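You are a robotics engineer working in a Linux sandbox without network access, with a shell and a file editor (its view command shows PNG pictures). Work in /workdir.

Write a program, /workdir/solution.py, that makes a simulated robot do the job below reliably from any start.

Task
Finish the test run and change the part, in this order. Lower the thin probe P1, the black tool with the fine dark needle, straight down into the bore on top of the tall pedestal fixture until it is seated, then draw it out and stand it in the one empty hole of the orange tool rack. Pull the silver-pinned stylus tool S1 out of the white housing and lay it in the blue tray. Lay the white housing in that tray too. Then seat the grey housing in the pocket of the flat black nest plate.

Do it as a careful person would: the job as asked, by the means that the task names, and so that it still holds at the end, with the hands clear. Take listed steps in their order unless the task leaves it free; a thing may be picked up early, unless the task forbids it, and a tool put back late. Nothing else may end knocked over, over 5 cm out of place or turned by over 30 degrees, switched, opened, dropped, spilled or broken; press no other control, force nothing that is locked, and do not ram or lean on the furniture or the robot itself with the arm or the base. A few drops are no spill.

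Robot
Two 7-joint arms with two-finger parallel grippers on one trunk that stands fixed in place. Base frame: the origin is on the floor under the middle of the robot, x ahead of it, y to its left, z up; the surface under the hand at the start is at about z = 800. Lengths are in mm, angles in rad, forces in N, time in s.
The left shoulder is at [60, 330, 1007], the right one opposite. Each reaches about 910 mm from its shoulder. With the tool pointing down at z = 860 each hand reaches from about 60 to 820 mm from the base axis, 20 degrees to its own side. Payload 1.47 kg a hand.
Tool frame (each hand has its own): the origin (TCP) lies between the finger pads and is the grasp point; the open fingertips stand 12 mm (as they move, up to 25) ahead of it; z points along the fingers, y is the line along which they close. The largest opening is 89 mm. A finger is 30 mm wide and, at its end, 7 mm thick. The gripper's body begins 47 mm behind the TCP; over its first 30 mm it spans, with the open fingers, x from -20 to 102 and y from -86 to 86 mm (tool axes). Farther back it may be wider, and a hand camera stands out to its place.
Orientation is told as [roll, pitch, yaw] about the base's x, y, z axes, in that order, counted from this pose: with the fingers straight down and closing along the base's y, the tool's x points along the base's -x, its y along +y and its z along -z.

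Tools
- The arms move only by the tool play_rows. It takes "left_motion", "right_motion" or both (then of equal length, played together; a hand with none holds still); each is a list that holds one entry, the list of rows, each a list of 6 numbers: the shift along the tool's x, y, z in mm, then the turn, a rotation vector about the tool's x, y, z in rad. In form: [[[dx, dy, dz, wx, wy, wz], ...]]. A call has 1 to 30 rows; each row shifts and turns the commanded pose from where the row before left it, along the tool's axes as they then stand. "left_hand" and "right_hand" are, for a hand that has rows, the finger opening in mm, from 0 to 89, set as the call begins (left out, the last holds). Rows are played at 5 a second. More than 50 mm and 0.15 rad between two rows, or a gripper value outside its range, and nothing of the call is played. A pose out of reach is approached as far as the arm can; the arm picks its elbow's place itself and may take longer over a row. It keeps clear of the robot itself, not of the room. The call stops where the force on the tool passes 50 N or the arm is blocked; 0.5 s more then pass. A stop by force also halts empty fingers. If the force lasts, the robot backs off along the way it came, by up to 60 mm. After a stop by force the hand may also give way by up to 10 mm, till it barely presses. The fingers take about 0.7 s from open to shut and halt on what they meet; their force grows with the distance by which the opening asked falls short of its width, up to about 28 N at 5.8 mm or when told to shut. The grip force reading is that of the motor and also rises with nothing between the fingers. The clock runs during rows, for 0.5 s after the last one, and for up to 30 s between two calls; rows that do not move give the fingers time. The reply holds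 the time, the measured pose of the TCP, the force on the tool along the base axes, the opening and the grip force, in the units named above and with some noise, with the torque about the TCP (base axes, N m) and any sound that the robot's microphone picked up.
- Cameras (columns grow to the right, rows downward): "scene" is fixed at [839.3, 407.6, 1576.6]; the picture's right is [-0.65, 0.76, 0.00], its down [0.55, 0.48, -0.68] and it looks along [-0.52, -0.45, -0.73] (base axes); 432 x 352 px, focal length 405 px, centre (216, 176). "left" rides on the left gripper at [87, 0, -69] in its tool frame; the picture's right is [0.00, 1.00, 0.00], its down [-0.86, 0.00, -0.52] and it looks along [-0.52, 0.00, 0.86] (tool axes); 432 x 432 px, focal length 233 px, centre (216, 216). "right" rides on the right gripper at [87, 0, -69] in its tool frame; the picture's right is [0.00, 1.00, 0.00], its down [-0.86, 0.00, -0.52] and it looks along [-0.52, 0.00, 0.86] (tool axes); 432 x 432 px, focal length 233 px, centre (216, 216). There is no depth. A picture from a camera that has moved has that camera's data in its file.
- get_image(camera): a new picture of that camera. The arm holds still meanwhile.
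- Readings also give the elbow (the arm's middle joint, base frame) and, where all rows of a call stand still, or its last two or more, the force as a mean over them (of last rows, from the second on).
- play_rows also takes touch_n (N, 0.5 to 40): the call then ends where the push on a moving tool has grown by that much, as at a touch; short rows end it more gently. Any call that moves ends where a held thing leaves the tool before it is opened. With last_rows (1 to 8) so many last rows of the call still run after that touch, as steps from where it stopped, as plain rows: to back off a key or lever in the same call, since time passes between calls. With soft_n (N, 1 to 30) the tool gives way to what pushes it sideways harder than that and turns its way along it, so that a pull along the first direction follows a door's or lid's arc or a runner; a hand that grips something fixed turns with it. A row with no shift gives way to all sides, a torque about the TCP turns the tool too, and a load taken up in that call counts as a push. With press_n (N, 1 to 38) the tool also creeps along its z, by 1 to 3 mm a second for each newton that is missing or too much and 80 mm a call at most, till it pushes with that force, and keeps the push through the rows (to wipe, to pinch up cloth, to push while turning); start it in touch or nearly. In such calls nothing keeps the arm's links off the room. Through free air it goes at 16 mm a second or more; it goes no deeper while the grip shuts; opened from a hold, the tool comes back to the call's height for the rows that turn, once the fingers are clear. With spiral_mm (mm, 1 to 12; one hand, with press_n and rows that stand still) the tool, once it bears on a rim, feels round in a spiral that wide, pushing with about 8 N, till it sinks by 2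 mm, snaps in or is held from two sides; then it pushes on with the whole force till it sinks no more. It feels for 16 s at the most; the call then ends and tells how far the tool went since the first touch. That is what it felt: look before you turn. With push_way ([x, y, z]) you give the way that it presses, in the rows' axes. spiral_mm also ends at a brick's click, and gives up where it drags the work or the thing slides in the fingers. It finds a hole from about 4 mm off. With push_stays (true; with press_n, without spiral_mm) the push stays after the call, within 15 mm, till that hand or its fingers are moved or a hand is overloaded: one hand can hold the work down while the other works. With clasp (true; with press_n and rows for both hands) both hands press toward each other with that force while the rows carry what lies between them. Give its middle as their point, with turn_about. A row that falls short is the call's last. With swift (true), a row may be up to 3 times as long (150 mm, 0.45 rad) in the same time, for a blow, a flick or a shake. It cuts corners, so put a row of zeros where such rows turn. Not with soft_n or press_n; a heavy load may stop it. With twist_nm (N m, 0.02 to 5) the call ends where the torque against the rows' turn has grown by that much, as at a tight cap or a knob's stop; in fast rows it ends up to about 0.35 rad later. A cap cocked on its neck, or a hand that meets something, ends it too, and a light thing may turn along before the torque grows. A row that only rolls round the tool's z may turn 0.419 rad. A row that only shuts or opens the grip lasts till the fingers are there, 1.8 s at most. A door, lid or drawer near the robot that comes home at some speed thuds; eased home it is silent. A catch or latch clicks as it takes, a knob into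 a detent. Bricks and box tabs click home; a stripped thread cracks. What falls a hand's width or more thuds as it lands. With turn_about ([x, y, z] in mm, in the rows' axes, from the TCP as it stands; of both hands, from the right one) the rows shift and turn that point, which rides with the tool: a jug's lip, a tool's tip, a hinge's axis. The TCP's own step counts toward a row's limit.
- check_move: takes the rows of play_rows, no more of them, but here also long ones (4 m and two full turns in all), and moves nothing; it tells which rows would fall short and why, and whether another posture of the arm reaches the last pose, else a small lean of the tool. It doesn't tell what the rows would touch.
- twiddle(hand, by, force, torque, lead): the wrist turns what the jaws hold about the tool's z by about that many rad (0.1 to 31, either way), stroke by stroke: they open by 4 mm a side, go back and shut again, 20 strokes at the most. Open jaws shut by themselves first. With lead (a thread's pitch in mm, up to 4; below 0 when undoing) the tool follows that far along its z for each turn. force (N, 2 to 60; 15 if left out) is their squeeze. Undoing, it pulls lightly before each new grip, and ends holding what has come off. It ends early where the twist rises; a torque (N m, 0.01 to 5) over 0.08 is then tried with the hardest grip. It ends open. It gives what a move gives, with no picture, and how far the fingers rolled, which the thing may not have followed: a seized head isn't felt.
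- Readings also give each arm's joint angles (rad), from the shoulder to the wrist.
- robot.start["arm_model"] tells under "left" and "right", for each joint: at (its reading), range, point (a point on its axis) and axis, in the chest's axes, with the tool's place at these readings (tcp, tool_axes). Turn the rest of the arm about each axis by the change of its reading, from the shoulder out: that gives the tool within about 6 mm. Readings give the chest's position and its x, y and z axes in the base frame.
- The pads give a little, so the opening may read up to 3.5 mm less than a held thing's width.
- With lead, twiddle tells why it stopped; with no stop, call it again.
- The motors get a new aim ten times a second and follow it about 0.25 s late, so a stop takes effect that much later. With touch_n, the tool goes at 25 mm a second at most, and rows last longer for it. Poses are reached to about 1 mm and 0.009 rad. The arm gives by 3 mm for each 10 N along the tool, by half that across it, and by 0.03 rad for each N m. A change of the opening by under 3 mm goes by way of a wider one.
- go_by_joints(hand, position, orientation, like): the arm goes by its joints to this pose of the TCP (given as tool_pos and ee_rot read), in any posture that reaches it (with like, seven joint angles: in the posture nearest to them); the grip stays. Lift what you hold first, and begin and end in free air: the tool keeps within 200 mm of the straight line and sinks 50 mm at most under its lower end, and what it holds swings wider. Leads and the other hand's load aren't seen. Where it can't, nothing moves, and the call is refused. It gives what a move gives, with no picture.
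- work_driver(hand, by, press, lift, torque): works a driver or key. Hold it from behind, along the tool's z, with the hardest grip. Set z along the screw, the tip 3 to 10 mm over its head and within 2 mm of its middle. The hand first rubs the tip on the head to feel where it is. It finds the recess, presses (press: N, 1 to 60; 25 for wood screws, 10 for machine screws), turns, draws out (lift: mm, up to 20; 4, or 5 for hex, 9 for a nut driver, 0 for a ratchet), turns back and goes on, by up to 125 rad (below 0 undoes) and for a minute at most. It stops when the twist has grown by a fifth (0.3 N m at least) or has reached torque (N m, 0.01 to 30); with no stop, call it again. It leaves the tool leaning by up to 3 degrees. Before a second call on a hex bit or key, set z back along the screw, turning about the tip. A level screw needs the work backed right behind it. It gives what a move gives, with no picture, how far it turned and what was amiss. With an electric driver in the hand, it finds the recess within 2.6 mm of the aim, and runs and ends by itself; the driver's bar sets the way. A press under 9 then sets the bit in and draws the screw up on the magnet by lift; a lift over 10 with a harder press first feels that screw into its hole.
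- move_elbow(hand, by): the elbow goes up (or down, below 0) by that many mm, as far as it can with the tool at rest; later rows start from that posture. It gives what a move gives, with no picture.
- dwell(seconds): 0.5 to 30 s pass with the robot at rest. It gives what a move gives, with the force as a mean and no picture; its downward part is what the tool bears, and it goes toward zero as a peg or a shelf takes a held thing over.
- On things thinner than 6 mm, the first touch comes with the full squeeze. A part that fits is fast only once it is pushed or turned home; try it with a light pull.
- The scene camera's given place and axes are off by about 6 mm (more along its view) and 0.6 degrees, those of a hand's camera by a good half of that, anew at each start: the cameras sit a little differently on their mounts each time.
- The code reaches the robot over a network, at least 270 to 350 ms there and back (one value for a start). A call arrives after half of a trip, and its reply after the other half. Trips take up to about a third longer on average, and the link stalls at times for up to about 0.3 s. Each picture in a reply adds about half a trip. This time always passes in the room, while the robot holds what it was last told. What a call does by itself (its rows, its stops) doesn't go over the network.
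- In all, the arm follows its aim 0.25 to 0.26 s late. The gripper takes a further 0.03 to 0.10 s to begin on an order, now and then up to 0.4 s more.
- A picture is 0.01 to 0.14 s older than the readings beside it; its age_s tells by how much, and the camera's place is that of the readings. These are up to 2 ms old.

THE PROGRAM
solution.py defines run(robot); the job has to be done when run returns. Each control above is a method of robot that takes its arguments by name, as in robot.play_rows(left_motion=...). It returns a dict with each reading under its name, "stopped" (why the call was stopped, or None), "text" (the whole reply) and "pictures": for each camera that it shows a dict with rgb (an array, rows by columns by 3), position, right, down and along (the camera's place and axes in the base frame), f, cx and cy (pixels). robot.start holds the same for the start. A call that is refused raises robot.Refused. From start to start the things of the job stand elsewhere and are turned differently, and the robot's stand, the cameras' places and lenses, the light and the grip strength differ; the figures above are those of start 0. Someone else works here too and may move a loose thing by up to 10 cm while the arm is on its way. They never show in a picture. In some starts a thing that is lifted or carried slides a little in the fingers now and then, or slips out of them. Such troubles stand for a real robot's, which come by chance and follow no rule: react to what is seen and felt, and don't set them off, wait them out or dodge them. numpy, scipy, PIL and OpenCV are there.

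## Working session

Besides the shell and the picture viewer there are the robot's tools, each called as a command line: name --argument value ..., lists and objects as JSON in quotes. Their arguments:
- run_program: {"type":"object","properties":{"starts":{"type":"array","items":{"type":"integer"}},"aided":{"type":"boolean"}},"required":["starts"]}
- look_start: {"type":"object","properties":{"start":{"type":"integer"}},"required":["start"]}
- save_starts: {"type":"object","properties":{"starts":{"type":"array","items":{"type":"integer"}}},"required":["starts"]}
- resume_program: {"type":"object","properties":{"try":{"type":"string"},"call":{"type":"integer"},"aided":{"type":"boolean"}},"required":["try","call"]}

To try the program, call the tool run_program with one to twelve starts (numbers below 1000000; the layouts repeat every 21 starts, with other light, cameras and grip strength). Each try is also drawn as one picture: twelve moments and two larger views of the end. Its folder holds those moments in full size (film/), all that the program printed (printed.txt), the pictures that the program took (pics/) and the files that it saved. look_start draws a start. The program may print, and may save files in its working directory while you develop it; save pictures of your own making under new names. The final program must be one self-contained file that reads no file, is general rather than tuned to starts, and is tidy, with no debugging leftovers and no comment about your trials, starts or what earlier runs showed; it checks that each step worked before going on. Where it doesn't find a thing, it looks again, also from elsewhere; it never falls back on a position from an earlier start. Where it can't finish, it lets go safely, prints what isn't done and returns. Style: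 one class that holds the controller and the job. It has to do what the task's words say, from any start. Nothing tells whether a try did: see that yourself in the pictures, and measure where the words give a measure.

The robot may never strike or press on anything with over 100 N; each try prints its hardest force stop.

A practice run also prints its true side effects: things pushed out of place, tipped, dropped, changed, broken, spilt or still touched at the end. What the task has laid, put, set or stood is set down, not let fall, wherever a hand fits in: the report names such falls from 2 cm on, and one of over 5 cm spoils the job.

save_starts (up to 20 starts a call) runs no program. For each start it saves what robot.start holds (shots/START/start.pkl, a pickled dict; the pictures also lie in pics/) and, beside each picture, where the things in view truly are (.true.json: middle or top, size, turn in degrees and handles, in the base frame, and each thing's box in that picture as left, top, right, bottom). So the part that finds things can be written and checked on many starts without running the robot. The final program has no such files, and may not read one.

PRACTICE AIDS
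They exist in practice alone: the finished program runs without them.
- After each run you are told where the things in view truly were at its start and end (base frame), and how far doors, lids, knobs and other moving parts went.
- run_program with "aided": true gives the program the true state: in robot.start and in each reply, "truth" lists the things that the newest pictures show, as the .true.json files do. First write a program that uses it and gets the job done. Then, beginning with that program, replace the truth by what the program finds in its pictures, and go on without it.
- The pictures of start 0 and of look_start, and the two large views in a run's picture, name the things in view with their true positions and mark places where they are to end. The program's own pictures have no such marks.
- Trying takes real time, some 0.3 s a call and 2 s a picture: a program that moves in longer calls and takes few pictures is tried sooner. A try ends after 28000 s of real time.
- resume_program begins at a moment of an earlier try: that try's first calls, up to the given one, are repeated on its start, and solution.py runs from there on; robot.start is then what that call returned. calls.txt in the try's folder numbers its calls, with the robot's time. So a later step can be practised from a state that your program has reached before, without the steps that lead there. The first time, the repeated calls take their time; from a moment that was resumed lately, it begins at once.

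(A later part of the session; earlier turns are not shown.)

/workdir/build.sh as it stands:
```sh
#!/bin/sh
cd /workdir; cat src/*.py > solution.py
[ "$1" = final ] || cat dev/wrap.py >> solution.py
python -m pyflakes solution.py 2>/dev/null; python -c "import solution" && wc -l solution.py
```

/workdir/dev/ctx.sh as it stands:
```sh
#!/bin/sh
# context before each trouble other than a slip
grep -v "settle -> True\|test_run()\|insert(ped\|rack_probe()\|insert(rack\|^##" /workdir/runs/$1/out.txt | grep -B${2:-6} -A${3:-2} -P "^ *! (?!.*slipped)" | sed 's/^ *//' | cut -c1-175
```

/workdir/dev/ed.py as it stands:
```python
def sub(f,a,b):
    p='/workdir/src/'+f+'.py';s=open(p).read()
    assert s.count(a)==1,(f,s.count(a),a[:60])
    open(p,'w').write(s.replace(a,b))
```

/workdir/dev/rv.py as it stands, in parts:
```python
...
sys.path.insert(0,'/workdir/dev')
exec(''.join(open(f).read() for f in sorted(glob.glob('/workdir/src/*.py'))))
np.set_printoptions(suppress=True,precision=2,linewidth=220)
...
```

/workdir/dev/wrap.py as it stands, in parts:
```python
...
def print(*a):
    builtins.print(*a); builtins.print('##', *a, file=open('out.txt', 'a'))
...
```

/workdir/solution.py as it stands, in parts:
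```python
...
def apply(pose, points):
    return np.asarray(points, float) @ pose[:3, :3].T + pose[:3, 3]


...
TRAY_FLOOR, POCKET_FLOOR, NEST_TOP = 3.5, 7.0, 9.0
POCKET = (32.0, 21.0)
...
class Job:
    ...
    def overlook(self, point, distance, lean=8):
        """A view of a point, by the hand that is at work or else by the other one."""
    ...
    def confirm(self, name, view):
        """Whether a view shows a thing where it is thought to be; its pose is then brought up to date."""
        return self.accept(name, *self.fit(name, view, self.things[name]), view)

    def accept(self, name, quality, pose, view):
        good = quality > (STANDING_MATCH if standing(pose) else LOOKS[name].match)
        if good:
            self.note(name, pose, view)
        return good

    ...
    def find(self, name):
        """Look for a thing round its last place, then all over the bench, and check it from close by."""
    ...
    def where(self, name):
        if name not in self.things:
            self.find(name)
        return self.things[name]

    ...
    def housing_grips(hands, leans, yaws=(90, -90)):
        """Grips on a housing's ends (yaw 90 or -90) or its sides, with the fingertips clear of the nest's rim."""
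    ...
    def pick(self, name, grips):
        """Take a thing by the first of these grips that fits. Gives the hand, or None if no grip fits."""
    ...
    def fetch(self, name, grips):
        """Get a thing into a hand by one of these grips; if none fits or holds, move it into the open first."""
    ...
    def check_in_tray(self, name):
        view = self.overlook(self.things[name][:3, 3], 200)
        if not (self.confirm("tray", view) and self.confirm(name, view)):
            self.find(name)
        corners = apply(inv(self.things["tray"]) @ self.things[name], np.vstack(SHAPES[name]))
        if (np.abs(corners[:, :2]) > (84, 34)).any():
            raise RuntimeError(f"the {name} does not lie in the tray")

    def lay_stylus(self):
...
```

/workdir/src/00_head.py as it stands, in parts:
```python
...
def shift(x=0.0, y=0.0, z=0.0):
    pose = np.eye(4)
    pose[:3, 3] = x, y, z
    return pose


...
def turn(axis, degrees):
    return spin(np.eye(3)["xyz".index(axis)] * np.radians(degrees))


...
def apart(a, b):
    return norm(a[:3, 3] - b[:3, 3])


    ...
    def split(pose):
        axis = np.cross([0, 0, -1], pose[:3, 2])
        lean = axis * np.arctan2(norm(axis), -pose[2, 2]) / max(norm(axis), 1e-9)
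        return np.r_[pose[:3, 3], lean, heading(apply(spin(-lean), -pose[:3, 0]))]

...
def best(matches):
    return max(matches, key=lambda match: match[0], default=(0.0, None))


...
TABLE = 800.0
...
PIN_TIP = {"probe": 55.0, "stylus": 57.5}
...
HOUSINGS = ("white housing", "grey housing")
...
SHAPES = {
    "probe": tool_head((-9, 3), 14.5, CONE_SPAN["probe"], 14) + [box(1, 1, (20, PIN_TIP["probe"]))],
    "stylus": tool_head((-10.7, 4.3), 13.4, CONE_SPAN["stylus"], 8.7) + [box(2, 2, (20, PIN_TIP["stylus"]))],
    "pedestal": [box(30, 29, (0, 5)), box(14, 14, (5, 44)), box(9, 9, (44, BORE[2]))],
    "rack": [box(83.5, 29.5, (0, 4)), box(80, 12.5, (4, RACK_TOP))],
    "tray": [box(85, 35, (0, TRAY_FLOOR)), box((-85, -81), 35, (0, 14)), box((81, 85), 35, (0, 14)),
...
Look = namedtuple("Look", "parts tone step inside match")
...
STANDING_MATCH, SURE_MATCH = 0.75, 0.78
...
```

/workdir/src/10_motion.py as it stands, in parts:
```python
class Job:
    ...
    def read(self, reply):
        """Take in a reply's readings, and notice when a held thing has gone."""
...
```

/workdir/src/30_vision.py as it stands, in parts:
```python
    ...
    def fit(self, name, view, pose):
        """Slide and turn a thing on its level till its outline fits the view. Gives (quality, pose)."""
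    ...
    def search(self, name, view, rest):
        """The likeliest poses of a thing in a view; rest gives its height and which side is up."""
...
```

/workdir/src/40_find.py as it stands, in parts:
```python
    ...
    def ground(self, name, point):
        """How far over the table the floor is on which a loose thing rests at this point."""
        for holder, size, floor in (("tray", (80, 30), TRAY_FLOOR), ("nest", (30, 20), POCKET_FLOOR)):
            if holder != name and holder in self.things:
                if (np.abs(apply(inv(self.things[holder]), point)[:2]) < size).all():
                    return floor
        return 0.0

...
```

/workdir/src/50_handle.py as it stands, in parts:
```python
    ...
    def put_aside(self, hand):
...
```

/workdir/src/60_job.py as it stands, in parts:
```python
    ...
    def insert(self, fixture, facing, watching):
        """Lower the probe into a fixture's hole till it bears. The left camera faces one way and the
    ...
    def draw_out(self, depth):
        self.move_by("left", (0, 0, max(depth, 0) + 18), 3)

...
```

View /workdir/dev/v.png

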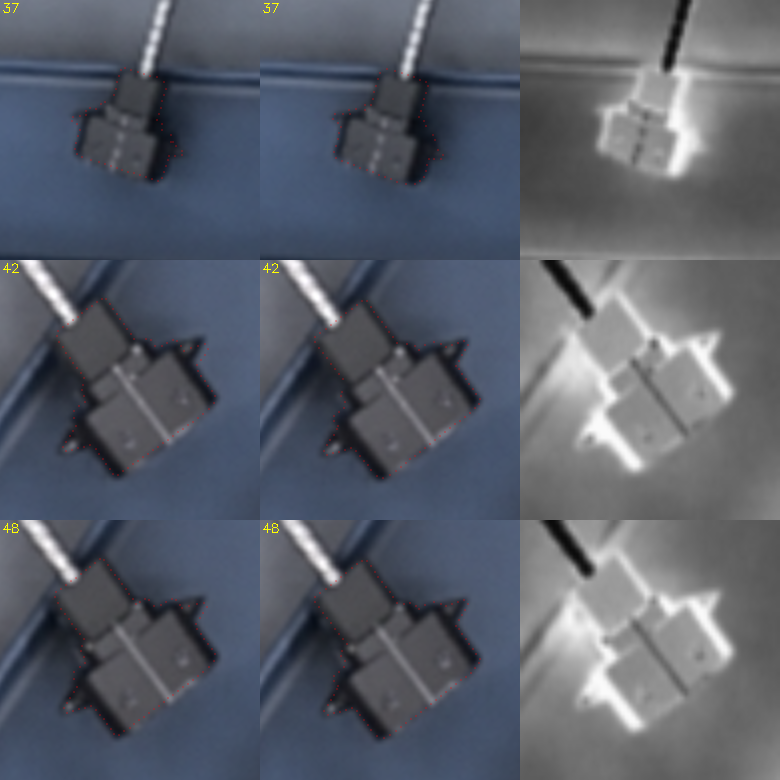

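```bash
cd /workdir && cat > /tmp/e.py <<'E'
import sys; sys.path.insert(0,'dev')
from ed import sub
sub('00_head','''def climb(''','''def distinct(matches):
    """The best of the matches at each place, the best first."""
    kept = []
    for match in sorted(matches, key=lambda match: -match[0]):
        if all(apart(match[1], better[1]) > 25 for better in kept):
            kept.append(match)
    return kept


def climb(''')
sub('40_find','''        rests = [shift(z=TABLE)]
''','''        def fitted(seed, view):
            return (*self.fit(name, view, shift(z=self.ground(name, seed[:3, 3])) @ seed), view)

        rests = [shift(z=TABLE)]
''')
sub('40_find','''        found = [(*self.fit(name, view, shift(z=self.ground(name, seed[:3, 3])) @ seed), view)
                 for view, rest in product(views, rests) for seed in self.search(name, view, rest)]
        kept = []
        for match in sorted(found, key=lambda match: -match[0]):
            if match[0] > 0.45 and all(apart(match[1], better[1]) > 25 for better in kept):
                kept.append(match)
        return kept
''','''        found = distinct(fitted(seed, view) for view, rest in product(views, rests)
                         for seed in self.search(name, view, rest))
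        if name in PIN_TIP and best(found)[0] < SURE_MATCH:
            found += [fitted(shift(*pose[:2, 3]) @ turn("z", yaw) @ rests[0], view)
                      for (_, pose, view), yaw in product(found[:5], range(0, 360, 18))]
        return distinct(match for match in found if match[0] > 0.45)
''')
sub('00_head','''"probe": Look(SHAPES["probe"][:-1], "black", 0.25, 0.44, 0.52),''','''"probe": Look(SHAPES["probe"][:-1], "black", 0.25, 0.2, 0.56),''')
sub('00_head','''"stylus": Look(SHAPES["stylus"][:-1], "black", 0.25, 0.44, 0.52),''','''"stylus": Look(SHAPES["stylus"][:-1], "black", 0.25, 0.2, 0.56),''')
E
python /tmp/e.py && ./build.sh && sed -i '/_replace(inside=0.0)/d' dev/t14.py && time OMP_NUM_THREADS=1 python dev/t14.py
```

```text
1278 solution.py
103 17
[[ 0.79  0.77  0.66  0.65  0.62  0.6   0.62  0.65  0.65  0.75  0.81  0.89  0.73  0.64]
 [ 0.28  0.32  0.33  0.33  0.33  0.34  0.41  0.42  0.48  0.51  0.56  0.56  0.57  0.57]
 [ 0.71  0.79  0.76  0.78  0.75  0.76  1.    0.93  1.09  0.79  1.04  0.97  0.98  1.15]
 [ 0.99  1.    1.    1.    1.    1.   -1.   -1.   -1.    1.    1.    1.    0.53 -1.  ]]
[[ 0.6   0.62  0.62  0.64  0.64  0.64  0.65  0.65  0.65  0.66  0.66  0.67  0.67  0.7 ]
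 [ 0.34  0.33  0.41  0.57  0.64  0.64  0.33  0.48  0.42  0.66  0.33  0.76  0.64  0.61]
 [ 0.76  0.75  1.    1.15  1.13  1.16  0.78  1.09  0.93  1.07  0.76  1.14  1.16  1.06]
 [ 1.    1.   -1.   -1.   -1.   -1.    1.   -1.   -1.    0.83  1.    1.   -1.   -1.  ]]
[[ 0.56  0.56  0.55  0.51  0.5   0.49  0.49  0.49  0.49  0.48  0.48  0.47  0.47  0.46  0.46  0.46  0.45]
 [ 0.44  0.49  0.45  0.46  0.35  0.48  0.47  0.67  0.47  0.2   0.69  0.33  0.48  0.77  0.52  0.25  0.36]
 [ 0.91  0.94  0.61  0.65  0.73  0.65  0.66  0.79  0.66  0.5   0.73  1.12  0.67  1.49  0.71  0.41  0.82]
 [-1.   -1.    0.82  0.77 -1.   -1.    0.78 -1.    0.74 -1.   -1.   -1.   -1.   -1.   -1.   -1.    0.76]]
real	4m20.769s
user	6m45.793s
sys	0m3.510s
```

View /workdir/dev/v.png

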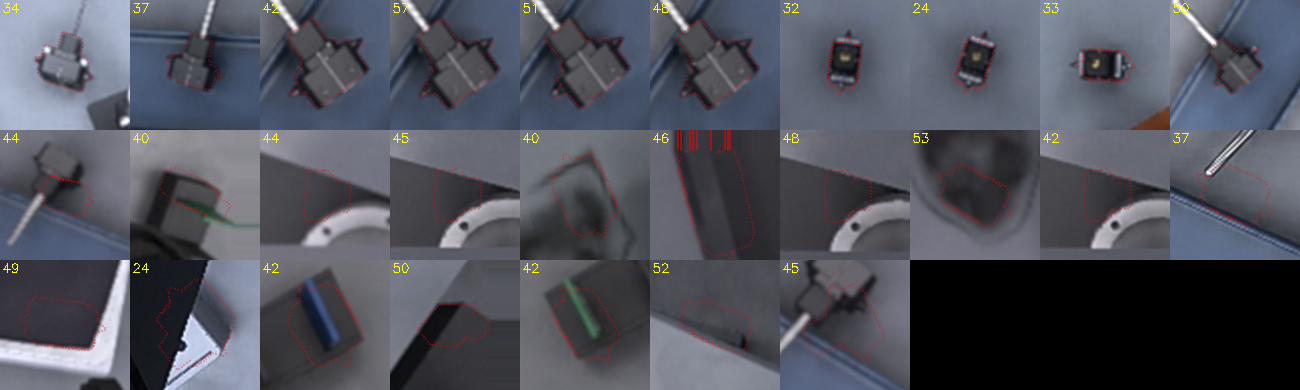

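```bash
cd /workdir && cat > /tmp/e.py <<'E'
import sys; sys.path.insert(0,'dev')
from ed import sub
sub('00_head','''0.25, 0.2, 0.56),
    "stylus"''','''0.25, 0.2, 0.57),
    "stylus"''')
sub('00_head','0.25, 0.2, 0.56)','0.25, 0.2, 0.57)')
sub('40_find','''            if matches and self.accept(name, *best(matches)):
                return
''','''            if matches and self.accept(name, *best(matches)):
                for neighbour in ("tray", "nest", "stylus"):
                    if neighbour in self.things and apart(self.things[neighbour], self.things[name]) < 130:
                        self.confirm(neighbour, best(matches)[2])
                return
''')
sub('50_handle','''        """Drag a thing toward the open, under the shut fingertips."""
''','''        """Drag a thing toward the open, or toward the middle of the tray, under the shut fingertips."""
''')
sub('50_handle','''key=room)
''','''key=room)
        if self.ground(name, top) == TRAY_FLOOR:
            along = np.clip(apply(inv(self.things["tray"]), top)[0], -30, 30)
            way = (apply(self.things["tray"], (along, 0, 0)) - top) * (0.7, 0.7, 0)
''')
sub('60_job','''    def check_in_tray(self, name):
        view = self.overlook(self.things[name][:3, 3], 200)
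        if not (self.confirm("tray", view) and self.confirm(name, view)):
            self.find(name)
        corners = apply(inv(self.things["tray"]) @ self.things[name], np.vstack(SHAPES[name]))
        if (np.abs(corners[:, :2]) > (84, 34)).any():
            raise RuntimeError(f"the {name} does not lie in the tray")
''','''    def lies_within(self, name, holder, half_size):
        corners = apply(inv(self.where(holder)) @ self.where(name), np.vstack(SHAPES[name]))
        return (np.abs(corners[:, :2]) < half_size).all()

    def seen_in_tray(self, name):
        view = self.overlook(self.where(name)[:3, 3], 200)
        for thing in (name, "tray"):
            if not self.confirm(thing, view):
                self.find(thing)
        return self.lies_within(name, "tray", (82, 32))
''')
sub('60_job','''        self.check_in_tray("stylus")
''','''        if not self.seen_in_tray("stylus"):
            raise RuntimeError("the stylus does not lie in the tray")
''')
sub('60_job','''        hand = self.fetch("white housing", self.housing_grips(["right"], (8, 16, 25)))
''','''        grips = self.housing_grips(["right"], (8, 16, 25))
        if not (self.held or self.pick("white housing", grips)) and self.seen_in_tray("white housing"):
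            return
        hand = self.fetch("white housing", grips)
''')
sub('60_job','''        self.check_in_tray("white housing")

    def over_pocket(self, margin):
        corners = apply(inv(self.where("nest")) @ self.where("grey housing"), SHAPES["grey housing"][0])
        return (np.abs(corners[:, :2]) < np.add(POCKET, margin)).all()
''','''        if not self.seen_in_tray("white housing"):
            raise RuntimeError("the white housing does not lie in the tray")

    def keep_stylus(self):
        if self.held or not self.seen_in_tray("stylus"):
            self.lay_stylus()
''')
sub('60_job','self.over_pocket(10)','self.lies_within("grey housing", "nest", POCKET + 10)')
sub('60_job','self.over_pocket(8)','self.lies_within("grey housing", "nest", POCKET + 8)')
sub('00_head','POCKET = (32.0, 21.0)','POCKET = np.array([32.0, 21.0])')
sub('60_job','''                 ("seating the grey''','''                 ("making sure that S1 still lies in the tray", self.keep_stylus),
                 ("seating the grey''')
sub('40_find','''        return self.accept(name, *self.fit(name, view, self.things[name]), view)
''','''        return name in self.things and self.accept(name, *self.fit(name, view, self.things[name]), view)
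''')
E
python /tmp/e.py && ./build.sh && cat dev/stress.py >> solution.py
```

```text
1293 solution.py
```

run_program --starts '[23,26,27,28,29,30]' --aided true

```text
start 23: the program ran to its end; ended at 1896 s after 997 calls; force stops 0; side effects: bush tray was pushed out of place; picture: runs/032_start23/film.png
truly, at the start (base frame, mm): thin probe tool middle [647.0, 67.0, 810.0], turned -164.0 degrees; pedestal fixture bore top [697.0, 141.0, 850.0], turned -90.0 degrees; left tool rack hole top [450.0, 304.0, 804.0], turned -90.0 degrees; stylus tool middle [739.0, -44.0, 843.0], turned -84.0 degrees; blue parts tray top [450.0, -130.0, 803.0], turned -90.0 degrees; reader housing middle [734.0, -28.0, 814.0], turned -90.0 degrees; reader housing middle [254.0, 164.0, 807.0], turned 134.0 degrees; nest plate pocket top [734.0, -28.0, 807.0], turned -90.0 degrees; stylus tool middle [450.0, 196.0, 838.0], turned -90.0 degrees; thick probe tool middle [450.0, 249.0, 837.0], turned -90.0 degrees; tool rack middle [450.0, 250.0, 820.0], turned -90.0 degrees; parts tray middle [450.0, -130.0, 807.0], turned -90.0 degrees; pedestal fixture middle [697.0, 141.0, 841.0], turned -90.0 degrees
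truly, at the end (base frame, mm): thin probe tool middle [450.0, 303.0, 837.0], turned -45.0 degrees; pedestal fixture bore top [696.0, 140.0, 850.0], turned -90.0 degrees; left tool rack hole top [450.0, 303.0, 804.0], turned -90.0 degrees; stylus tool middle [483.0, -99.0, 814.0], turned -180.0 degrees; blue parts tray top [495.0, -52.0, 803.0], turned -90.0 degrees; reader housing middle [502.0, -1.0, 811.0], turned -90.0 degrees; reader housing middle [254.0, 164.0, 807.0], turned 134.0 degrees; nest plate pocket top [734.0, -28.0, 807.0], turned -90.0 degrees; memory card middle [318.0, -540.0, 820.0], turned -90.0 degrees; memory card middle [290.0, -540.0, 820.0], turned -90.0 degrees; memory card middle [262.0, -540.0, 820.0], turned -90.0 degrees; card stand middle [290.0, -540.0, 807.0], turned -90.0 degrees; thick probe tool middle [450.0, 248.0, 837.0], turned -90.0 degrees; first block dowel pin middle [340.0, -650.0, 825.0], slid to 0.0 (shut 0.0, open 12.0); tool rack middle [450.0, 249.0, 820.0], turned -90.0 degrees; stylus tool middle [450.0, 195.0, 838.0], turned -90.0 degrees
truly, parts that move: slotted core turns from 0 (shut) to 90 (open) degrees: 0 at the start, 0 to 0 on the way, 0 at the end; tester power key slides from 0 (shut) to 2 (open) mm: -0 at the start, -0 to -0 on the way, -0 at the end; first block dowel pin slides from 0 (shut) to 12 (open) mm: 0 at the start, 0 to 0 on the way, 0 at the end; third block dowel pin slides from 0 (shut) to 12 (open) mm: 0 at the start, 0 to 0 on the way, 0 at the end
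While seating probe P1 in the pedestal's bore: the probe slipped out of the fingers
While seating probe P1 in the pedestal's bore: the probe slipped out of the fingers
While laying stylus S1 in the tray: the stylus slipped out of the fingers
While laying the white housing in the tray: the white housing slipped out of the fingers
While laying the white housing in the tray: the tray is not found
While laying the white housing in the tray: the tray is not found
While laying the white housing in the tray: the tray is not found
While laying the white housing in the tray: the tray is not found
While laying the white housing in the tray: the tray is not found
While laying the white housing in the tray: the tray is not found
While laying the white housing in the tray: the tray is not found
While laying the white housing in the tray: the tray is not found
While laying the white housing in the tray: the tray is not found
Not done: laying the white housing in the tray; making sure that S1 still lies in the tray; seating the grey housing in the nest plate

start 26: the program ran to its end; ended at 2102 s after 1158 calls; force stops 0; side effects: none; picture: runs/032_start26/film.png
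truly, at the start (base frame, mm): thin probe tool middle [647.0, -33.0, 810.0], turned -164.0 degrees; pedestal fixture bore top [697.0, 41.0, 850.0], turned -90.0 degrees; left tool rack hole top [450.0, 204.0, 804.0], turned -90.0 degrees; stylus tool middle [739.0, -144.0, 843.0], turned -84.0 degrees; blue parts tray top [450.0, -230.0, 803.0], turned -90.0 degrees; reader housing middle [734.0, -128.0, 814.0], turned -90.0 degrees; reader housing middle [259.0, -182.0, 807.0], turned 9.0 degrees; nest plate pocket top [734.0, -128.0, 807.0], turned -90.0 degrees; thick probe tool middle [450.0, 149.0, 837.0], turned -90.0 degrees; stylus tool middle [450.0, 96.0, 838.0], turned -90.0 degrees; parts tray middle [450.0, -230.0, 807.0], turned -90.0 degrees; tool rack middle [450.0, 150.0, 820.0], turned -90.0 degrees; memory card middle [318.0, -640.0, 820.0], turned -90.0 degrees; memory card middle [290.0, -640.0, 820.0], turned -90.0 degrees; card stand middle [290.0, -640.0, 807.0], turned -90.0 degrees; memory card middle [262.0, -640.0, 820.0], turned -90.0 degrees
truly, at the end (base frame, mm): thin probe tool middle [449.0, 204.0, 837.0], turned 135.0 degrees; pedestal fixture bore top [697.0, 41.0, 850.0], turned -90.0 degrees; left tool rack hole top [449.0, 204.0, 804.0], turned -90.0 degrees; stylus tool middle [451.0, -267.0, 814.0], turned 1.0 degrees; blue parts tray top [451.0, -224.0, 803.0], turned -91.0 degrees; reader housing middle [392.0, -236.0, 807.0], turned -86.0 degrees; reader housing middle [259.0, -182.0, 807.0], turned 9.0 degrees; nest plate pocket top [734.0, -128.0, 807.0], turned -90.0 degrees; parts tray middle [451.0, -224.0, 807.0], turned -91.0 degrees; stylus tool middle [450.0, 96.0, 838.0], turned -90.0 degrees; thick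 probe tool middle [450.0, 149.0, 837.0], turned -90.0 degrees; tool rack middle [450.0, 150.0, 820.0], turned -90.0 degrees; nest plate middle [734.0, -128.0, 805.0], turned -90.0 degrees; pedestal fixture middle [697.0, 41.0, 841.0], turned -90.0 degrees; weight tray middle [310.0, 770.0, 807.0], turned -90.0 degrees
truly, parts that move: slotted core turns from 0 (shut) to 90 (open) degrees: 0 at the start, 0 to 0 on the way, 0 at the end
While seating probe P1 in the pedestal's bore: the probe slipped out of the fingers
While seating probe P1 in the pedestal's bore: the probe is not in the left hand
While seating probe P1 in the pedestal's bore: the probe slipped out of the fingers
While seating probe P1 in the pedestal's bore: the probe slipped out of the fingers
While seating probe P1 in the pedestal's bore: the probe slipped out of the fingers
While seating probe P1 in the pedestal's bore: the probe slipped out of the fingers
While seating probe P1 in the pedestal's bore: the probe slipped out of the fingers
While seating probe P1 in the pedestal's bore: the probe slipped out of the fingers
While laying stylus S1 in the tray: the stylus slipped out of the fingers
While laying the white housing in the tray: the white housing slipped out of the fingers
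While laying the white housing in the tray: the white housing is not in the right hand
While laying the white housing in the tray: the tray is not found
While laying the white housing in the tray: the tray is not found
While laying the white housing in the tray: the tray is not found
While laying the white housing in the tray: the tray is not found
While laying the white housing in the tray: the tray is not found
While laying the white housing in the tray: the tray is not found
Traceback (most recent call last):
  File "solution.py", line 1291, in run
    try: Job(robot).run()
         ~~~~~~~~~~~~~~^^
  File "solution.py", line 1206, in run
    while steps and self.attempt(*steps[0]):
                    ~~~~~~~~~~~~^^^^^^^^^^^
  File "solution.py", line 1192, in attempt
    step()
    ~~~~^^
  File "solution.py", line 1243, in g
    try: r = f(self, *a, **k)
             ~^^^^^^^^^^^^^^^
  File "solution.py", line 1141, in lay_white_housing
    self.put(hand, [shift(37 * free_end, 0, TRAY_FLOOR) @ turn("z", yaw) for yaw in (0, 180)], "tray")
    ~~~~~~~~^^^^^^^^^^^^^^^^^^^^^^^^^^^^^^^^^^^^^^^^^^^^^^^^^^^^^^^^^^^^^^^^^^^^^^^^^^^^^^^^^^^^^^^^^^
  File "solution.py", line 1243, in g
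    try: r = f(self, *a, **k)
             ~^^^^^^^^^^^^^^^
  File "solution.py", line 938, in put
    load = self.held[hand]
           ~~~~~~~~~^^^^^^
KeyError: 'right'

start 27: the program ran to its end; ended at 2170 s after 1181 calls; force stops 0; side effects: none; picture: runs/032_start27/film.png
truly, at the start (base frame, mm): thin probe tool middle [597.0, 17.0, 810.0], turned -164.0 degrees; pedestal fixture bore top [647.0, 91.0, 850.0], turned -90.0 degrees; left tool rack hole top [400.0, 254.0, 804.0], turned -90.0 degrees; stylus tool middle [689.0, -94.0, 843.0], turned -84.0 degrees; blue parts tray top [400.0, -180.0, 803.0], turned -90.0 degrees; reader housing middle [684.0, -78.0, 814.0], turned -90.0 degrees; reader housing middle [265.0, 218.0, 807.0], turned 46.0 degrees; nest plate pocket top [684.0, -78.0, 807.0], turned -90.0 degrees; thick probe tool middle [400.0, 199.0, 837.0], turned -90.0 degrees; stylus tool middle [400.0, 146.0, 838.0], turned -90.0 degrees; tool rack middle [400.0, 200.0, 820.0], turned -90.0 degrees; parts tray middle [400.0, -180.0, 807.0], turned -90.0 degrees; pedestal fixture middle [647.0, 91.0, 841.0], turned -90.0 degrees
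truly, at the end (base frame, mm): thin probe tool middle [400.0, 253.0, 837.0], turned -45.0 degrees; pedestal fixture bore top [647.0, 92.0, 850.0], turned -90.0 degrees; left tool rack hole top [400.0, 254.0, 804.0], turned -90.0 degrees; stylus tool middle [398.0, -214.0, 814.0], turned -2.0 degrees; blue parts tray top [397.0, -171.0, 803.0], turned -90.0 degrees; reader housing middle [399.0, -134.0, 811.0], turned -90.0 degrees; reader housing middle [265.0, 218.0, 807.0], turned 46.0 degrees; nest plate pocket top [683.0, -77.0, 807.0], turned -90.0 degrees; memory card middle [268.0, -590.0, 820.0], turned -90.0 degrees; memory card middle [240.0, -590.0, 820.0], turned -90.0 degrees; thick probe tool middle [399.0, 200.0, 837.0], turned -92.0 degrees; memory card middle [212.0, -590.0, 820.0], turned -90.0 degrees; card stand middle [240.0, -590.0, 807.0], turned -90.0 degrees; tool rack middle [400.0, 200.0, 820.0], turned -90.0 degrees; stylus tool middle [400.0, 146.0, 838.0], turned -90.0 degrees; first block dowel pin middle [290.0, -700.0, 825.0], slid to 0.0 (shut 0.0, open 12.0)
truly, parts that move: slotted core turns from 0 (shut) to 90 (open) degrees: 0 at the start, 0 to 0 on the way, 0 at the end; first block dowel pin slides from 0 (shut) to 12 (open) mm: 0 at the start, 0 to 0 on the way, 0 at the end
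While seating probe P1 in the pedestal's bore: the probe is not in the right hand
While seating probe P1 in the pedestal's bore: the probe slipped out of the fingers
While seating probe P1 in the pedestal's bore: the probe slipped out of the fingers
While standing P1 in the rack: the probe slipped out of the fingers
While standing P1 in the rack: the right arm finds no way
While standing P1 in the rack: the probe slipped out of the fingers
While laying stylus S1 in the tray: the stylus slipped out of the fingers
While laying the white housing in the tray: the white housing slipped out of the fingers
While laying the white housing in the tray: the tray is not found
While laying the white housing in the tray: the tray is not found
While laying the white housing in the tray: the tray is not found
While laying the white housing in the tray: the tray is not found
While laying the white housing in the tray: the tray is not found
While laying the white housing in the tray: the tray is not found
While laying the white housing in the tray: the tray is not found
While laying the white housing in the tray: the tray is not found
While laying the white housing in the tray: the tray is not found
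Not done: laying the white housing in the tray; making sure that S1 still lies in the tray; seating the grey housing in the nest plate

start 28: the program ran to its end; ended at 1443 s after 716 calls; force stops 0; side effects: none; picture: runs/032_start28/film.png
truly, at the start (base frame, mm): thin probe tool middle [597.0, -33.0, 810.0], turned -164.0 degrees; pedestal fixture bore top [647.0, 41.0, 850.0], turned -90.0 degrees; left tool rack hole top [400.0, 204.0, 804.0], turned -90.0 degrees; stylus tool middle [689.0, -144.0, 843.0], turned -84.0 degrees; blue parts tray top [400.0, -230.0, 803.0], turned -90.0 degrees; reader housing middle [684.0, -127.0, 814.0], turned -90.0 degrees; reader housing middle [219.0, 82.0, 807.0], turned 8.0 degrees; nest plate pocket top [684.0, -127.0, 807.0], turned -90.0 degrees; stylus tool middle [400.0, 96.0, 838.0], turned -90.0 degrees; thick probe tool middle [400.0, 149.0, 837.0], turned -90.0 degrees; tool rack middle [400.0, 150.0, 820.0], turned -90.0 degrees; parts tray middle [400.0, -230.0, 807.0], turned -90.0 degrees; pedestal fixture middle [647.0, 41.0, 841.0], turned -90.0 degrees; key tool middle [700.0, 244.0, 850.0], turned -90.0 degrees
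truly, at the end (base frame, mm): thin probe tool middle [401.0, 204.0, 837.0], turned 135.0 degrees; pedestal fixture bore top [647.0, 41.0, 850.0], turned -90.0 degrees; left tool rack hole top [400.0, 204.0, 804.0], turned -90.0 degrees; stylus tool middle [403.0, -187.0, 814.0], turned 3.0 degrees; blue parts tray top [400.0, -230.0, 803.0], turned -90.0 degrees; reader housing middle [404.0, -267.0, 811.0], turned -91.0 degrees; reader housing middle [219.0, 82.0, 807.0], turned 8.0 degrees; nest plate pocket top [684.0, -127.0, 807.0], turned -90.0 degrees; memory card middle [268.0, -640.0, 820.0], turned -90.0 degrees; parts tray middle [400.0, -230.0, 807.0], turned -90.0 degrees; memory card middle [240.0, -640.0, 820.0], turned -90.0 degrees; memory card middle [212.0, -640.0, 820.0], turned -90.0 degrees; card stand middle [240.0, -640.0, 807.0], turned -90.0 degrees; thick probe tool middle [400.0, 149.0, 837.0], turned -90.0 degrees; tool rack middle [400.0, 150.0, 820.0], turned -90.0 degrees; stylus tool middle [400.0, 96.0, 838.0], turned -90.0 degrees
truly, parts that move: slotted core turns from 0 (shut) to 90 (open) degrees: 0 at the start, 0 to 0 on the way, 0 at the end
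While seating probe P1 in the pedestal's bore: the probe is not in the left hand
While seating probe P1 in the pedestal's bore: the probe slipped out of the fingers
While seating probe P1 in the pedestal's bore: the probe slipped out of the fingers
While laying the white housing in the tray: the white housing slipped out of the fingers
While laying the white housing in the tray: the tray is not found
While laying the white housing in the tray: the tray is not found
While laying the white housing in the tray: the tray is not found
While laying the white housing in the tray: the tray is not found
While laying the white housing in the tray: the tray is not found
While laying the white housing in the tray: the tray is not found
While laying the white housing in the tray: the tray is not found
While laying the white housing in the tray: the tray is not found
While laying the white housing in the tray: the tray is not found
Not done: laying the white housing in the tray; making sure that S1 still lies in the tray; seating the grey housing in the nest plate

start 29: the program ran to its end; ended at 1006 s after 558 calls; force stops 0; side effects: none; picture: runs/032_start29/film.png
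truly, at the start (base frame, mm): thin probe tool middle [597.0, 67.0, 810.0], turned -164.0 degrees; pedestal fixture bore top [647.0, 141.0, 850.0], turned -90.0 degrees; left tool rack hole top [400.0, 304.0, 804.0], turned -90.0 degrees; stylus tool middle [689.0, -44.0, 843.0], turned -84.0 degrees; blue parts tray top [400.0, -130.0, 803.0], turned -90.0 degrees; reader housing middle [684.0, -28.0, 814.0], turned -90.0 degrees; reader housing middle [421.0, 61.0, 807.0], turned -154.0 degrees; nest plate pocket top [684.0, -28.0, 807.0], turned -90.0 degrees; stylus tool middle [400.0, 196.0, 838.0], turned -90.0 degrees; thick probe tool middle [400.0, 249.0, 837.0], turned -90.0 degrees; parts tray middle [400.0, -130.0, 807.0], turned -90.0 degrees; tool rack middle [400.0, 250.0, 820.0], turned -90.0 degrees; nest plate middle [684.0, -28.0, 805.0], turned -90.0 degrees; pedestal fixture middle [647.0, 141.0, 841.0], turned -90.0 degrees
truly, at the end (base frame, mm): thin probe tool middle [400.0, 303.0, 837.0], turned -45.0 degrees; pedestal fixture bore top [646.0, 142.0, 850.0], turned -90.0 degrees; left tool rack hole top [400.0, 304.0, 804.0], turned -90.0 degrees; stylus tool middle [387.0, -166.0, 814.0], turned -1.0 degrees; blue parts tray top [391.0, -127.0, 803.0], turned -94.0 degrees; reader housing middle [387.0, -97.0, 811.0], turned -105.0 degrees; reader housing middle [421.0, 61.0, 807.0], turned -154.0 degrees; nest plate pocket top [684.0, -28.0, 807.0], turned -90.0 degrees; parts tray middle [391.0, -127.0, 807.0], turned -94.0 degrees; thick probe tool middle [400.0, 249.0, 837.0], turned -90.0 degrees; stylus tool middle [400.0, 196.0, 838.0], turned -90.0 degrees; tool rack middle [400.0, 250.0, 820.0], turned -90.0 degrees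; nest plate middle [684.0, -28.0, 805.0], turned -90.0 degrees; pedestal fixture middle [646.0, 142.0, 841.0], turned -90.0 degrees
truly, parts that move: slotted core turns from 0 (shut) to 90 (open) degrees: 0 at the start, 0 to 0 on the way, 0 at the end; scale power key slides from 0 (shut) to 1 (open) mm: -0 at the start, -0 to -0 on the way, -0 at the end; tester power key slides from 0 (shut) to 2 (open) mm: -0 at the start, -0 to -0 on the way, -0 at the end; first block dowel pin slides from 0 (shut) to 12 (open) mm: 0 at the start, 0 to 0 on the way, 0 at the end
While seating probe P1 in the pedestal's bore: the probe slipped out of the fingers
While seating probe P1 in the pedestal's bore: the probe slipped out of the fingers
While seating probe P1 in the pedestal's bore: the probe slipped out of the fingers
While standing P1 in the rack: the probe slipped out of the fingers
While standing P1 in the rack: the probe slipped out of the fingers
While laying stylus S1 in the tray: the stylus slipped out of the fingers
While laying the white housing in the tray: the tray is not found
Traceback (most recent call last):
  File "solution.py", line 1291, in run
    try: Job(robot).run()
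         ~~~~~~~~~~~~~~^^
  File "solution.py", line 1206, in run
    while steps and self.attempt(*steps[0]):
                    ~~~~~~~~~~~~^^^^^^^^^^^
  File "solution.py", line 1192, in attempt
    step()
    ~~~~^^
  File "solution.py", line 1243, in g
    try: r = f(self, *a, **k)
             ~^^^^^^^^^^^^^^^
  File "solution.py", line 1141, in lay_white_housing
    self.put(hand, [shift(37 * free_end, 0, TRAY_FLOOR) @ turn("z", yaw) for yaw in (0, 180)], "tray")
    ~~~~~~~~^^^^^^^^^^^^^^^^^^^^^^^^^^^^^^^^^^^^^^^^^^^^^^^^^^^^^^^^^^^^^^^^^^^^^^^^^^^^^^^^^^^^^^^^^^
  File "solution.py", line 1243, in g
    try: r = f(self, *a, **k)
             ~^^^^^^^^^^^^^^^
  File "solution.py", line 938, in put
    load = self.held[hand]
           ~~~~~~~~~^^^^^^
KeyError: 'right'

start 30: the program ran to its end; ended at 787 s after 449 calls; force stops 0; side effects: none; picture: runs/032_start30/film.png
truly, at the start (base frame, mm): thin probe tool middle [597.0, 17.0, 810.0], turned -164.0 degrees; pedestal fixture bore top [647.0, 91.0, 850.0], turned -90.0 degrees; left tool rack hole top [400.0, 254.0, 804.0], turned -90.0 degrees; stylus tool middle [689.0, -94.0, 843.0], turned -84.0 degrees; blue parts tray top [400.0, -180.0, 803.0], turned -90.0 degrees; reader housing middle [684.0, -78.0, 814.0], turned -90.0 degrees; reader housing middle [416.0, -22.0, 807.0], turned 87.0 degrees; nest plate pocket top [684.0, -78.0, 807.0], turned -90.0 degrees; stylus tool middle [400.0, 146.0, 838.0], turned -90.0 degrees; thick probe tool middle [400.0, 199.0, 837.0], turned -90.0 degrees; tool rack middle [400.0, 200.0, 820.0], turned -90.0 degrees; parts tray middle [400.0, -180.0, 807.0], turned -90.0 degrees; pedestal fixture middle [647.0, 91.0,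 841.0], turned -90.0 degrees; key tool middle [700.0, 294.0, 850.0], turned -90.0 degrees; nest plate middle [684.0, -78.0, 805.0], turned -90.0 degrees
truly, at the end (base frame, mm): thin probe tool middle [400.0, 254.0, 837.0], turned -45.0 degrees; pedestal fixture bore top [646.0, 92.0, 850.0], turned -90.0 degrees; left tool rack hole top [400.0, 254.0, 804.0], turned -90.0 degrees; stylus tool middle [400.0, -219.0, 814.0], turned -180.0 degrees; blue parts tray top [400.0, -180.0, 803.0], turned -90.0 degrees; reader housing middle [400.0, -143.0, 811.0], turned -90.0 degrees; reader housing middle [684.0, -78.0, 814.0], turned 89.0 degrees; nest plate pocket top [684.0, -78.0, 807.0], turned -90.0 degrees; memory card middle [268.0, -590.0, 820.0], turned -90.0 degrees; memory card middle [240.0, -590.0, 820.0], turned -90.0 degrees; thick probe tool middle [400.0, 199.0, 837.0], turned -90.0 degrees; memory card middle [212.0, -590.0, 820.0], turned -90.0 degrees; card stand middle [240.0, -590.0, 807.0], turned -90.0 degrees; tool rack middle [400.0, 200.0, 820.0], turned -90.0 degrees; stylus tool middle [400.0, 146.0, 838.0], turned -90.0 degrees; first block dowel pin middle [290.0, -700.0, 825.0], slid to 0.0 (shut 0.0, open 12.0)
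truly, parts that move: slotted core turns from 0 (shut) to 90 (open) degrees: 0 at the start, 0 to 0 on the way, 0 at the end; first block dowel pin slides from 0 (shut) to 12 (open) mm: 0 at the start, 0 to 0 on the way, 0 at the end
While seating probe P1 in the pedestal's bore: the probe slipped out of the fingers
While seating probe P1 in the pedestal's bore: the probe slipped out of the fingers
While seating probe P1 in the pedestal's bore: the probe slipped out of the fingers
While laying stylus S1 in the tray: the stylus slipped out of the fingers
While seating the grey housing in the nest plate: the grey housing slipped out of the fingers
The job is done.
```

```bash
cd /workdir && for s in 23 26 27 28 29; do echo "== $s"; grep -v "settle -> True\|^##" runs/032_start$s/out.txt | grep -m1 -B9 -A2 "find(tray)" | sed 's/^ *//' | cut -c1-150; done
```

```text
== 23
598 pick(white housing)
598 find(white housing)
TRUE reader housing [456. -84. 811.] [-92.0, 0, [804.0, 818.0]]
606 candidates(white housing [view44]) -> [[1.00 <455.0 -84.0 803.5|x87.9 z0 t180.0> view44]] 
610 candidates(white housing [view45]) -> [[1.00 <455.3 -84.2 803.5|x87.9 z0 t180.0> view45]] 
610 confirm(tray view45) -> False 1.00 <447.8 -129.9 800.0|x88.8 z0 t180.0>
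610 confirm(stylus view45) -> True 1.00 <447.8 -191.9 813.5|x89.3 z89 t90.0>
614 confirm(white housing view46) -> True 1.00 <455.3 -84.2 803.5|x87.9 z0 t180.0>
614 confirm(tray view46) -> False 1.00 <447.8 -129.9 800.0|x88.8 z0 t180.0>
614 find(tray)
619 candidates(tray [view47]) -> [] 
619 survey()
== 26
1272 close_on(white housing right <681.1 -201.2 826.4|x1.9 z1 t7.9>) -> None w 62.1 f 20.9 G <-0.9 0.0 26.5|x-90.0 z0 t7.9>
1273 pick -> right 
1273 put(right tray)
1279 confirm(tray view80) -> True 0.95 <450.1 -229.7 800.0|x89.9 z0 t180.0>
1291 line -> False err [-0.2  0.   1.1] 0.2 F [-0.1, -0.2, 0.7]
1291 sink -> False err [-0.   0.   0.6] F [-0.1, -0.2, 0.7] low 803.95
TRUE reader housing [ 450. -193.  811.] [-90.0, 0, [804.0, 818.0]]
1302 confirm(white housing view81) -> True 1.00 <449.9 -192.4 803.5|x89.8 z-0 t180.0>
1302 confirm(tray view81) -> False 1.00 <450.1 -229.7 800.0|x89.9 z0 t180.0>
1302 find(tray)
1307 candidates(tray [view82]) -> [] 
1307 survey()
== 27
949 close_on(white housing right <474.5 -123.1 826.3|x-11.8 z-12 t7.8>) -> None w 61.9 f 23.0 G <-1.5 0.0 26.3|x-90.0 z-0 t7.8>
951 pick -> right 
951 put(right tray)
955 confirm(tray view65) -> True 0.96 <400.2 -179.8 800.0|x89.9 z0 t180.0>
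964 line -> False err [0.2 0.2 2.8] 0.0 F [-0.2, -0.3, 0.4]
964 sink -> False err [0.2 0.3 6.9] F [-0.2, -0.3, 0.4] low 810.29
TRUE reader housing [ 401. -142.  811.] [-90.0, 0, [804.0, 818.0]]
976 confirm(white housing view66) -> True 1.00 <401.1 -142.3 803.5|x89.9 z-0 t180.0>
976 confirm(tray view66) -> False 1.00 <400.2 -179.8 800.0|x89.9 z0 t180.0>
976 find(tray)
983 candidates(tray [view67]) -> [] 
983 survey()
== 28
602 close_on(white housing right <451.0 -237.4 826.6|x0.9 z1 t8.0>) -> None w 61.8 f 20.7 G <-0.6 0.0 26.8|x-90.0 z-0 t8.0>
604 pick -> right 
604 put(right tray)
608 confirm(tray view42) -> True 0.97 <400.0 -229.6 800.0|x90.0 z0 t180.0>
621 line -> False err [-0.4 -0.1  8.1] 0.2 F [-0.1, -0.3, 1.5]
621 sink -> False err [-0.5 -0.1  0.5] F [-0.1, -0.3, 1.5] low 803.94
TRUE reader housing [ 404. -267.  811.] [-91.0, 0, [804.0, 818.0]]
635 confirm(white housing view43) -> True 1.00 <402.9 -266.8 803.5|x89.6 z179 t180.0>
635 confirm(tray view43) -> False 1.00 <400.0 -229.6 800.0|x90.0 z0 t180.0>
635 find(tray)
642 candidates(tray [view44]) -> [] 
642 survey()
== 29
836 close_on(white housing right <681.5 -27.8 834.0|x-0.1 z2 t7.9>) -> None w 61.9 f 27.5 G <-1.2 0.0 27.1|x-90.0 z-0 t7.9>
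838 pick -> right 
838 put(right tray)
844 confirm(tray view56) -> True 0.97 <390.9 -128.5 800.0|x86.0 z0 t180.0>
853 line -> False err [0.1 0.7 1.8] 0.0 F [-0.8, 0.4, 0.3]
853 sink -> False err [-0.4  0.7  9.2] F [-0.8, 0.4, 0.3] low 812.52
TRUE reader housing [394. -91. 811.] [-94.0, 0, [804.0, 818.0]]
865 confirm(white housing view57) -> True 1.00 <393.0 -90.5 803.5|x85.7 z-31 t180.0>
865 confirm(tray view57) -> False 1.00 <390.9 -128.5 800.0|x86.0 z0 t180.0>
865 find(tray)
870 candidates(tray [view58]) -> [] 
870 survey()
```

```bash
cd /workdir && cat > /tmp/e.py <<'E'
import sys; sys.path.insert(0,'dev')
from ed import sub
sub('00_head','"blue", 0.08, 0.08, 0.75','"blue", 0.08, -np.inf, 0.75')
sub('00_head','''    """The controller of the two arms, and the job. A part of the job that fails raises RuntimeError."""
''','''    """The controller of the two arms, and the job.

    A part of the job that fails raises RuntimeError; a load that slips out raises InterruptedError.
    """
''')
sub('10_motion','raise RuntimeError(f"the {load.name} slipped','raise InterruptedError(f"the {load.name} slipped')
sub('60_job','''        with suppress(RuntimeError):
            self.draw_out(depth)''','''        with suppress(RuntimeError, InterruptedError):
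            self.draw_out(depth)''')
sub('60_job','except (RuntimeError, self.robot.Refused) as trouble:','except Exception as trouble:')
sub('60_job','''            with suppress(RuntimeError, self.robot.Refused):
                if hand in self.held:
                    self.put_aside(hand)
            with suppress(RuntimeError, self.robot.Refused):
''','''            with suppress(Exception):
                if hand in self.held:
                    self.put_aside(hand)
            with suppress(Exception):
''')
sub('60_job','''                step()
''','''                for name in set(self.lost) - {*PIN_TIP, *HOUSINGS}:
                    self.find(name)
                step()
''')
sub('00_head','ATTEMPTS = 10','ATTEMPTS = 14')
E
python /tmp/e.py; ./build.sh; python - <<'E'
import glob,re
out={}
for f in sorted(glob.glob('/workdir/runs/0[23]*/out.txt')):
    if f.split('/')[3]<'022':continue
    L=open(f).read().split('\n');name=None;put=None
    for l in L:
        m=re.search(r'close_on\((\w+)',l)
        if m:name=m[1]
        m=re.search(r' put\(\w+ ?(\w*)',l)
        if m:put=m[1] or 'aside'
        if ' pick(' in l or 'find(' in l: put=None
        m=re.search(r'sink -> (\w+) err \[(.*?)\]',l)
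        if m and put: out.setdefault((name,put),[]).append(float(m[2].split()[2]));put=None
for k,v in out.items():print(k,sorted(v))
E
dev/ctx.sh 032_start27 8 3 | head -14;  dev/ctx.sh 032_start26 5 1 | head -8; dev/ctx.sh 032_start28 5 1 | head -8; sed -n '/lay_stylus/,/lay_white/p' runs/032_start28/out.txt | grep -v "settle -> True\|^##" | sed 's/^ *//' | cut -c1-150
```

```text
1293 solution.py
('stylus', 'tray') [-1.8, -0.7, 0.2, 0.2, 0.3, 0.3, 0.3, 0.4, 0.4, 0.4, 0.4, 0.4, 0.5, 0.5, 0.5, 0.5, 0.6, 0.6, 0.6, 0.6, 0.7, 0.7, 0.9, 1.0, 1.0, 1.2, 1.3, 1.5, 2.1]
('white', 'tray') [-0.1, 0.2, 0.2, 0.2, 0.3, 0.3, 0.4, 0.5, 0.5, 0.5, 0.5, 0.5, 0.6, 0.6, 0.6, 0.6, 0.7, 0.7, 0.7, 1.8, 3.0, 3.0, 3.1, 3.3, 3.4, 3.4, 3.4, 3.4, 3.8, 4.0, 4.0, 4.1, 4.9, 5.6, 5.8, 6.7, 6.9, 7.9, 9.2]
('grey', 'nest') [-0.2, -0.2, -0.1, -0.1, 0.0, -0.0, 0.0, 0.1, 0.2, 0.2, 0.4, 1.3, 1.6, 1.9, 2.0, 2.1, 2.1, 2.5, 3.3, 3.8, 4.5, 6.1, 7.2, 11.9]
('probe', 'aside') [-2.1, -1.9, -1.8, -1.8, -0.9, -0.8, 6.6, 6.6, 7.0, 7.2, 11.6, 14.1, 14.2, 15.0, 20.5]
('stylus', 'aside') [-4.0, -2.3]
('white', 'aside') [0.2, 0.3, 0.4, 0.4, 0.4, 0.6, 0.7, 4.1]
114 candidates(rack [view0 view1]) -> [[1.00 <399.1 198.9 800.0|x89.9 z0 t180.0> view2]] 
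114 candidates(tray [view0 view1]) -> [[1.00 <399.0 -179.7 800.0|x90.2 z0 t180.0> view0] [0.59 <399.3 -136.8 800.0|x90.1 z0 t180.0> view2]] 
114 candidates(key fixture [view0 view1]) -> [[0.97 <699.9 282.8 800.0|x89.7 z0 t180.0> view2] [0.62 <406.8 -237.0 803.5|x0.1 z0 t180.0> view1]] 
114 candidates(grey housing [view0 view1]) -> [[1.00 <264.8 217.1 800.0|x45.7 z0 t180.0> view2] [0.76 <350.0 -168.5 800.0|x89.5 z0 t180.0> view3]] 
114 candidates(probe [view0 view1]) -> [[0.88 <603.7 -3.8 810.0|x106.3 z106 t90.0> view3] [0.56 <735.3 -528.4 809.0|x22.4 z0 t180.0> view1]] 
114 pick(probe)
140 confirm(probe view17) -> True 0.87 <603.4 -4.6 810.0|x106.3 z106 t90.0>
149 sink -> True err [0.2 1.  1.3] F [0.6, 0.3, -0.1] low 803.23
! close_on the probe is not in the right hand w 0.0 88.7
154 pick(probe)
TRUE thin probe tool [648.   1. 810.] [-171.0, 90, [800.0, 820.0]]
160 confirm(probe view18) -> False 0.00 <603.4 -4.6 810.0|x106.3 z106 t90.0>
--
422 swing(right <354.2 309.5 916.4|x105.7 z16 t18.0>) -> False 
258 sink -> True err [ 0.6 -0.1  1. ] F [-0.7, 0.3, -0.6] low 802.96
265 close_on(probe right <606.1 -38.4 826.8|x1.4 z-134 t0.2>) -> None w 12.8 f 20.8 G <-28.6 0.0 16.9|x-0.0 z-0 t89.9>
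267 pick -> right 
267 hand_over()
282 line -> False err [0.4 4.4 2.9] 0.3 F [0.0, 0.9, -0.5]
! close_on the probe is not in the left hand w 13.8 0.0
288 put_aside(right)
--
159 sink -> True err [ 0.1 -0.7  2.2] F [-0.2, 0.3, -0.5] low 804.19
164 close_on(probe right <595.2 -28.4 825.9|x106.3 z-164 t0.1>) -> None w 13.0 f 21.0 G <-27.2 0.0 15.9|x179.9 z-0 t90.0>
165 pick -> right 
165 hand_over()
186 line -> False err [-1.   6.5  3.4] 0.4 F [0.3, 1.7, 0.5]
! close_on the probe is not in the left hand w 13.9 0.0
191 put_aside(right)
--
462 lay_stylus()
462 pick(stylus)
479 confirm(stylus view35) -> True 0.98 <688.9 -143.7 866.5|x-173.9 z6 t0.0>
488 sink -> True err [-0.6 -0.1  3.2] F [0.5, 0.5, 0.2] low 827.54
493 close_on(stylus left <675.6 -145.0 870.1|x-173.6 z6 t49.6>) -> None w 39.1 f 4.9 G <-5.9 0.0 12.5|x0.0 z0 t130.4>
496 pick -> left 
496 put(left tray)
502 confirm(tray view36) -> True 0.96 <399.7 -229.6 800.0|x90.2 z0 t180.0>
515 line -> False err [ 0.4 -0.1  3.3] 0.1 F [0.7, 0.4, 0.9]
515 sink -> False err [ 0.5 -0.1  1.2] F [0.7, 0.4, 0.9] low 801.71
TRUE stylus tool [ 403. -189.  814.] [3.0, 90, [804.0, 825.0]]
527 confirm(stylus view37) -> True 0.87 <401.8 -165.4 813.5|x-85.9 z-86 t90.0>
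527 confirm(tray view37) -> True 0.98 <400.0 -228.7 800.0|x89.8 z0 t180.0>
527 lay_white_housing()Traceback (most recent call last):
  File "/tmp/e.py", line 4, in <module>
    sub('00_head','''    """The controller of the two arms, and the job. A part of the job that fails raises RuntimeError."""
    ~~~^^^^^^^^^^^^^^^^^^^^^^^^^^^^^^^^^^^^^^^^^^^^^^^^^^^^^^^^^^^^^^^^^^^^^^^^^^^^^^^^^^^^^^^^^^^^^^^^^^^^^^^^^^^^^^^^^^^^^^
    ''','''    """The controller of the two arms, and the job.
    ^^^^^^^^^^^^^^^^^^^^^^^^^^^^^^^^^^^^^^^^^^^^^^^^^^^^^^^^^^
    ...<2 lines>...
        """
        ^^^
    ''')
    ^^^^
  File "/workdir/dev/ed.py", line 3, in sub
    assert s.count(a)==1,(f,s.count(a),a[:60])
           ^^^^^^^^^^^^^
AssertionError: ('00_head', 0, '    """The controller of the two arms, and the job. A part o')
```

```bash
cd /workdir && cat > dev/ed.py <<'E'
import glob
def sub(*x):
    a,b=x[-2:]
    fs=[f for f in sorted(glob.glob('/workdir/src/*.py')) for _ in range(open(f).read().count(a))]
    if len(fs)!=1: print('FAILED',len(fs),a[:80]);return
    s=open(fs[0]).read();open(fs[0],'w').write(s.replace(a,b))
E
python /tmp/e.py; grep -n -A4 "^class Job" src/*; python - <<'E'
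import sys; sys.path.insert(0,'/workdir/dev')
from ed import sub
sub('shift(-61, 0,','shift(-64, 0,')
E
grep -v "settle -> True\|^##" runs/032_start27/out.txt | grep -B8 -A12 "finds no way" | sed 's/^ *//' | cut -c1-150
```

```text
FAILED 0 "blue", 0.08, 0.08, 0.75
src/10_motion.py:3:class Job:
src/10_motion.py-4-    """The controller of the two arms, and the job.
src/10_motion.py-5-
src/10_motion.py-6-    A part of the job that fails raises RuntimeError; a load that slips out raises InterruptedError.
src/10_motion.py-7-    """
422 swing(right <354.2 309.5 916.4|x105.7 z16 t18.0>) -> False 
431 confirm(probe view35) -> True 0.85 <385.3 320.9 810.0|x105.6 z106 t90.0>
440 sink -> True err [-0.8 -0.3  3.2] F [0.2, -0.1, -0.9] low 805.08
445 close_on(probe right <372.8 346.9 832.9|x105.6 z17 t17.9>) -> None w 14.0 f 22.8 G <-28.6 0.0 23.2|x-143.9 z-0 t90.4>
446 pick -> right 
446 hand_over()
446 glide(right <552.7 -134.4 857.7|x-70.0 z111 t34.6>) -> False 
450 swing(right <552.7 -134.4 857.7|x-70.0 z111 t34.6>) -> False 
! hand_over the right arm finds no way w 13.5 88.3
450 rack_probe()
450 insert(rack 135 45)
450 hand_over()
473 close_on(probe left <538.9 -86.0 863.6|x10.1 z-85 t55.8>) -> None w 20.1 f 22.6 G <0.7 0.0 17.5|x90.0 z0 t167.9>
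FORCED DROP probe <422.8 197.1 948.4|x-125.5 z-65 t9.1>
! glide the probe slipped out of the fingers w 55.3 0.0
490 rack_probe()
490 insert(rack 135 45)
490 find(probe)
TRUE thin probe tool [747. 145. 810.] [96.0, 90, [800.0, 820.0]]
499 stands_in(probe rack view36) -> False 0.23 None
499 confirm(rack view36) -> True 0.86 <400.1 199.8 800.0|x90.2 z0 t180.0>
```

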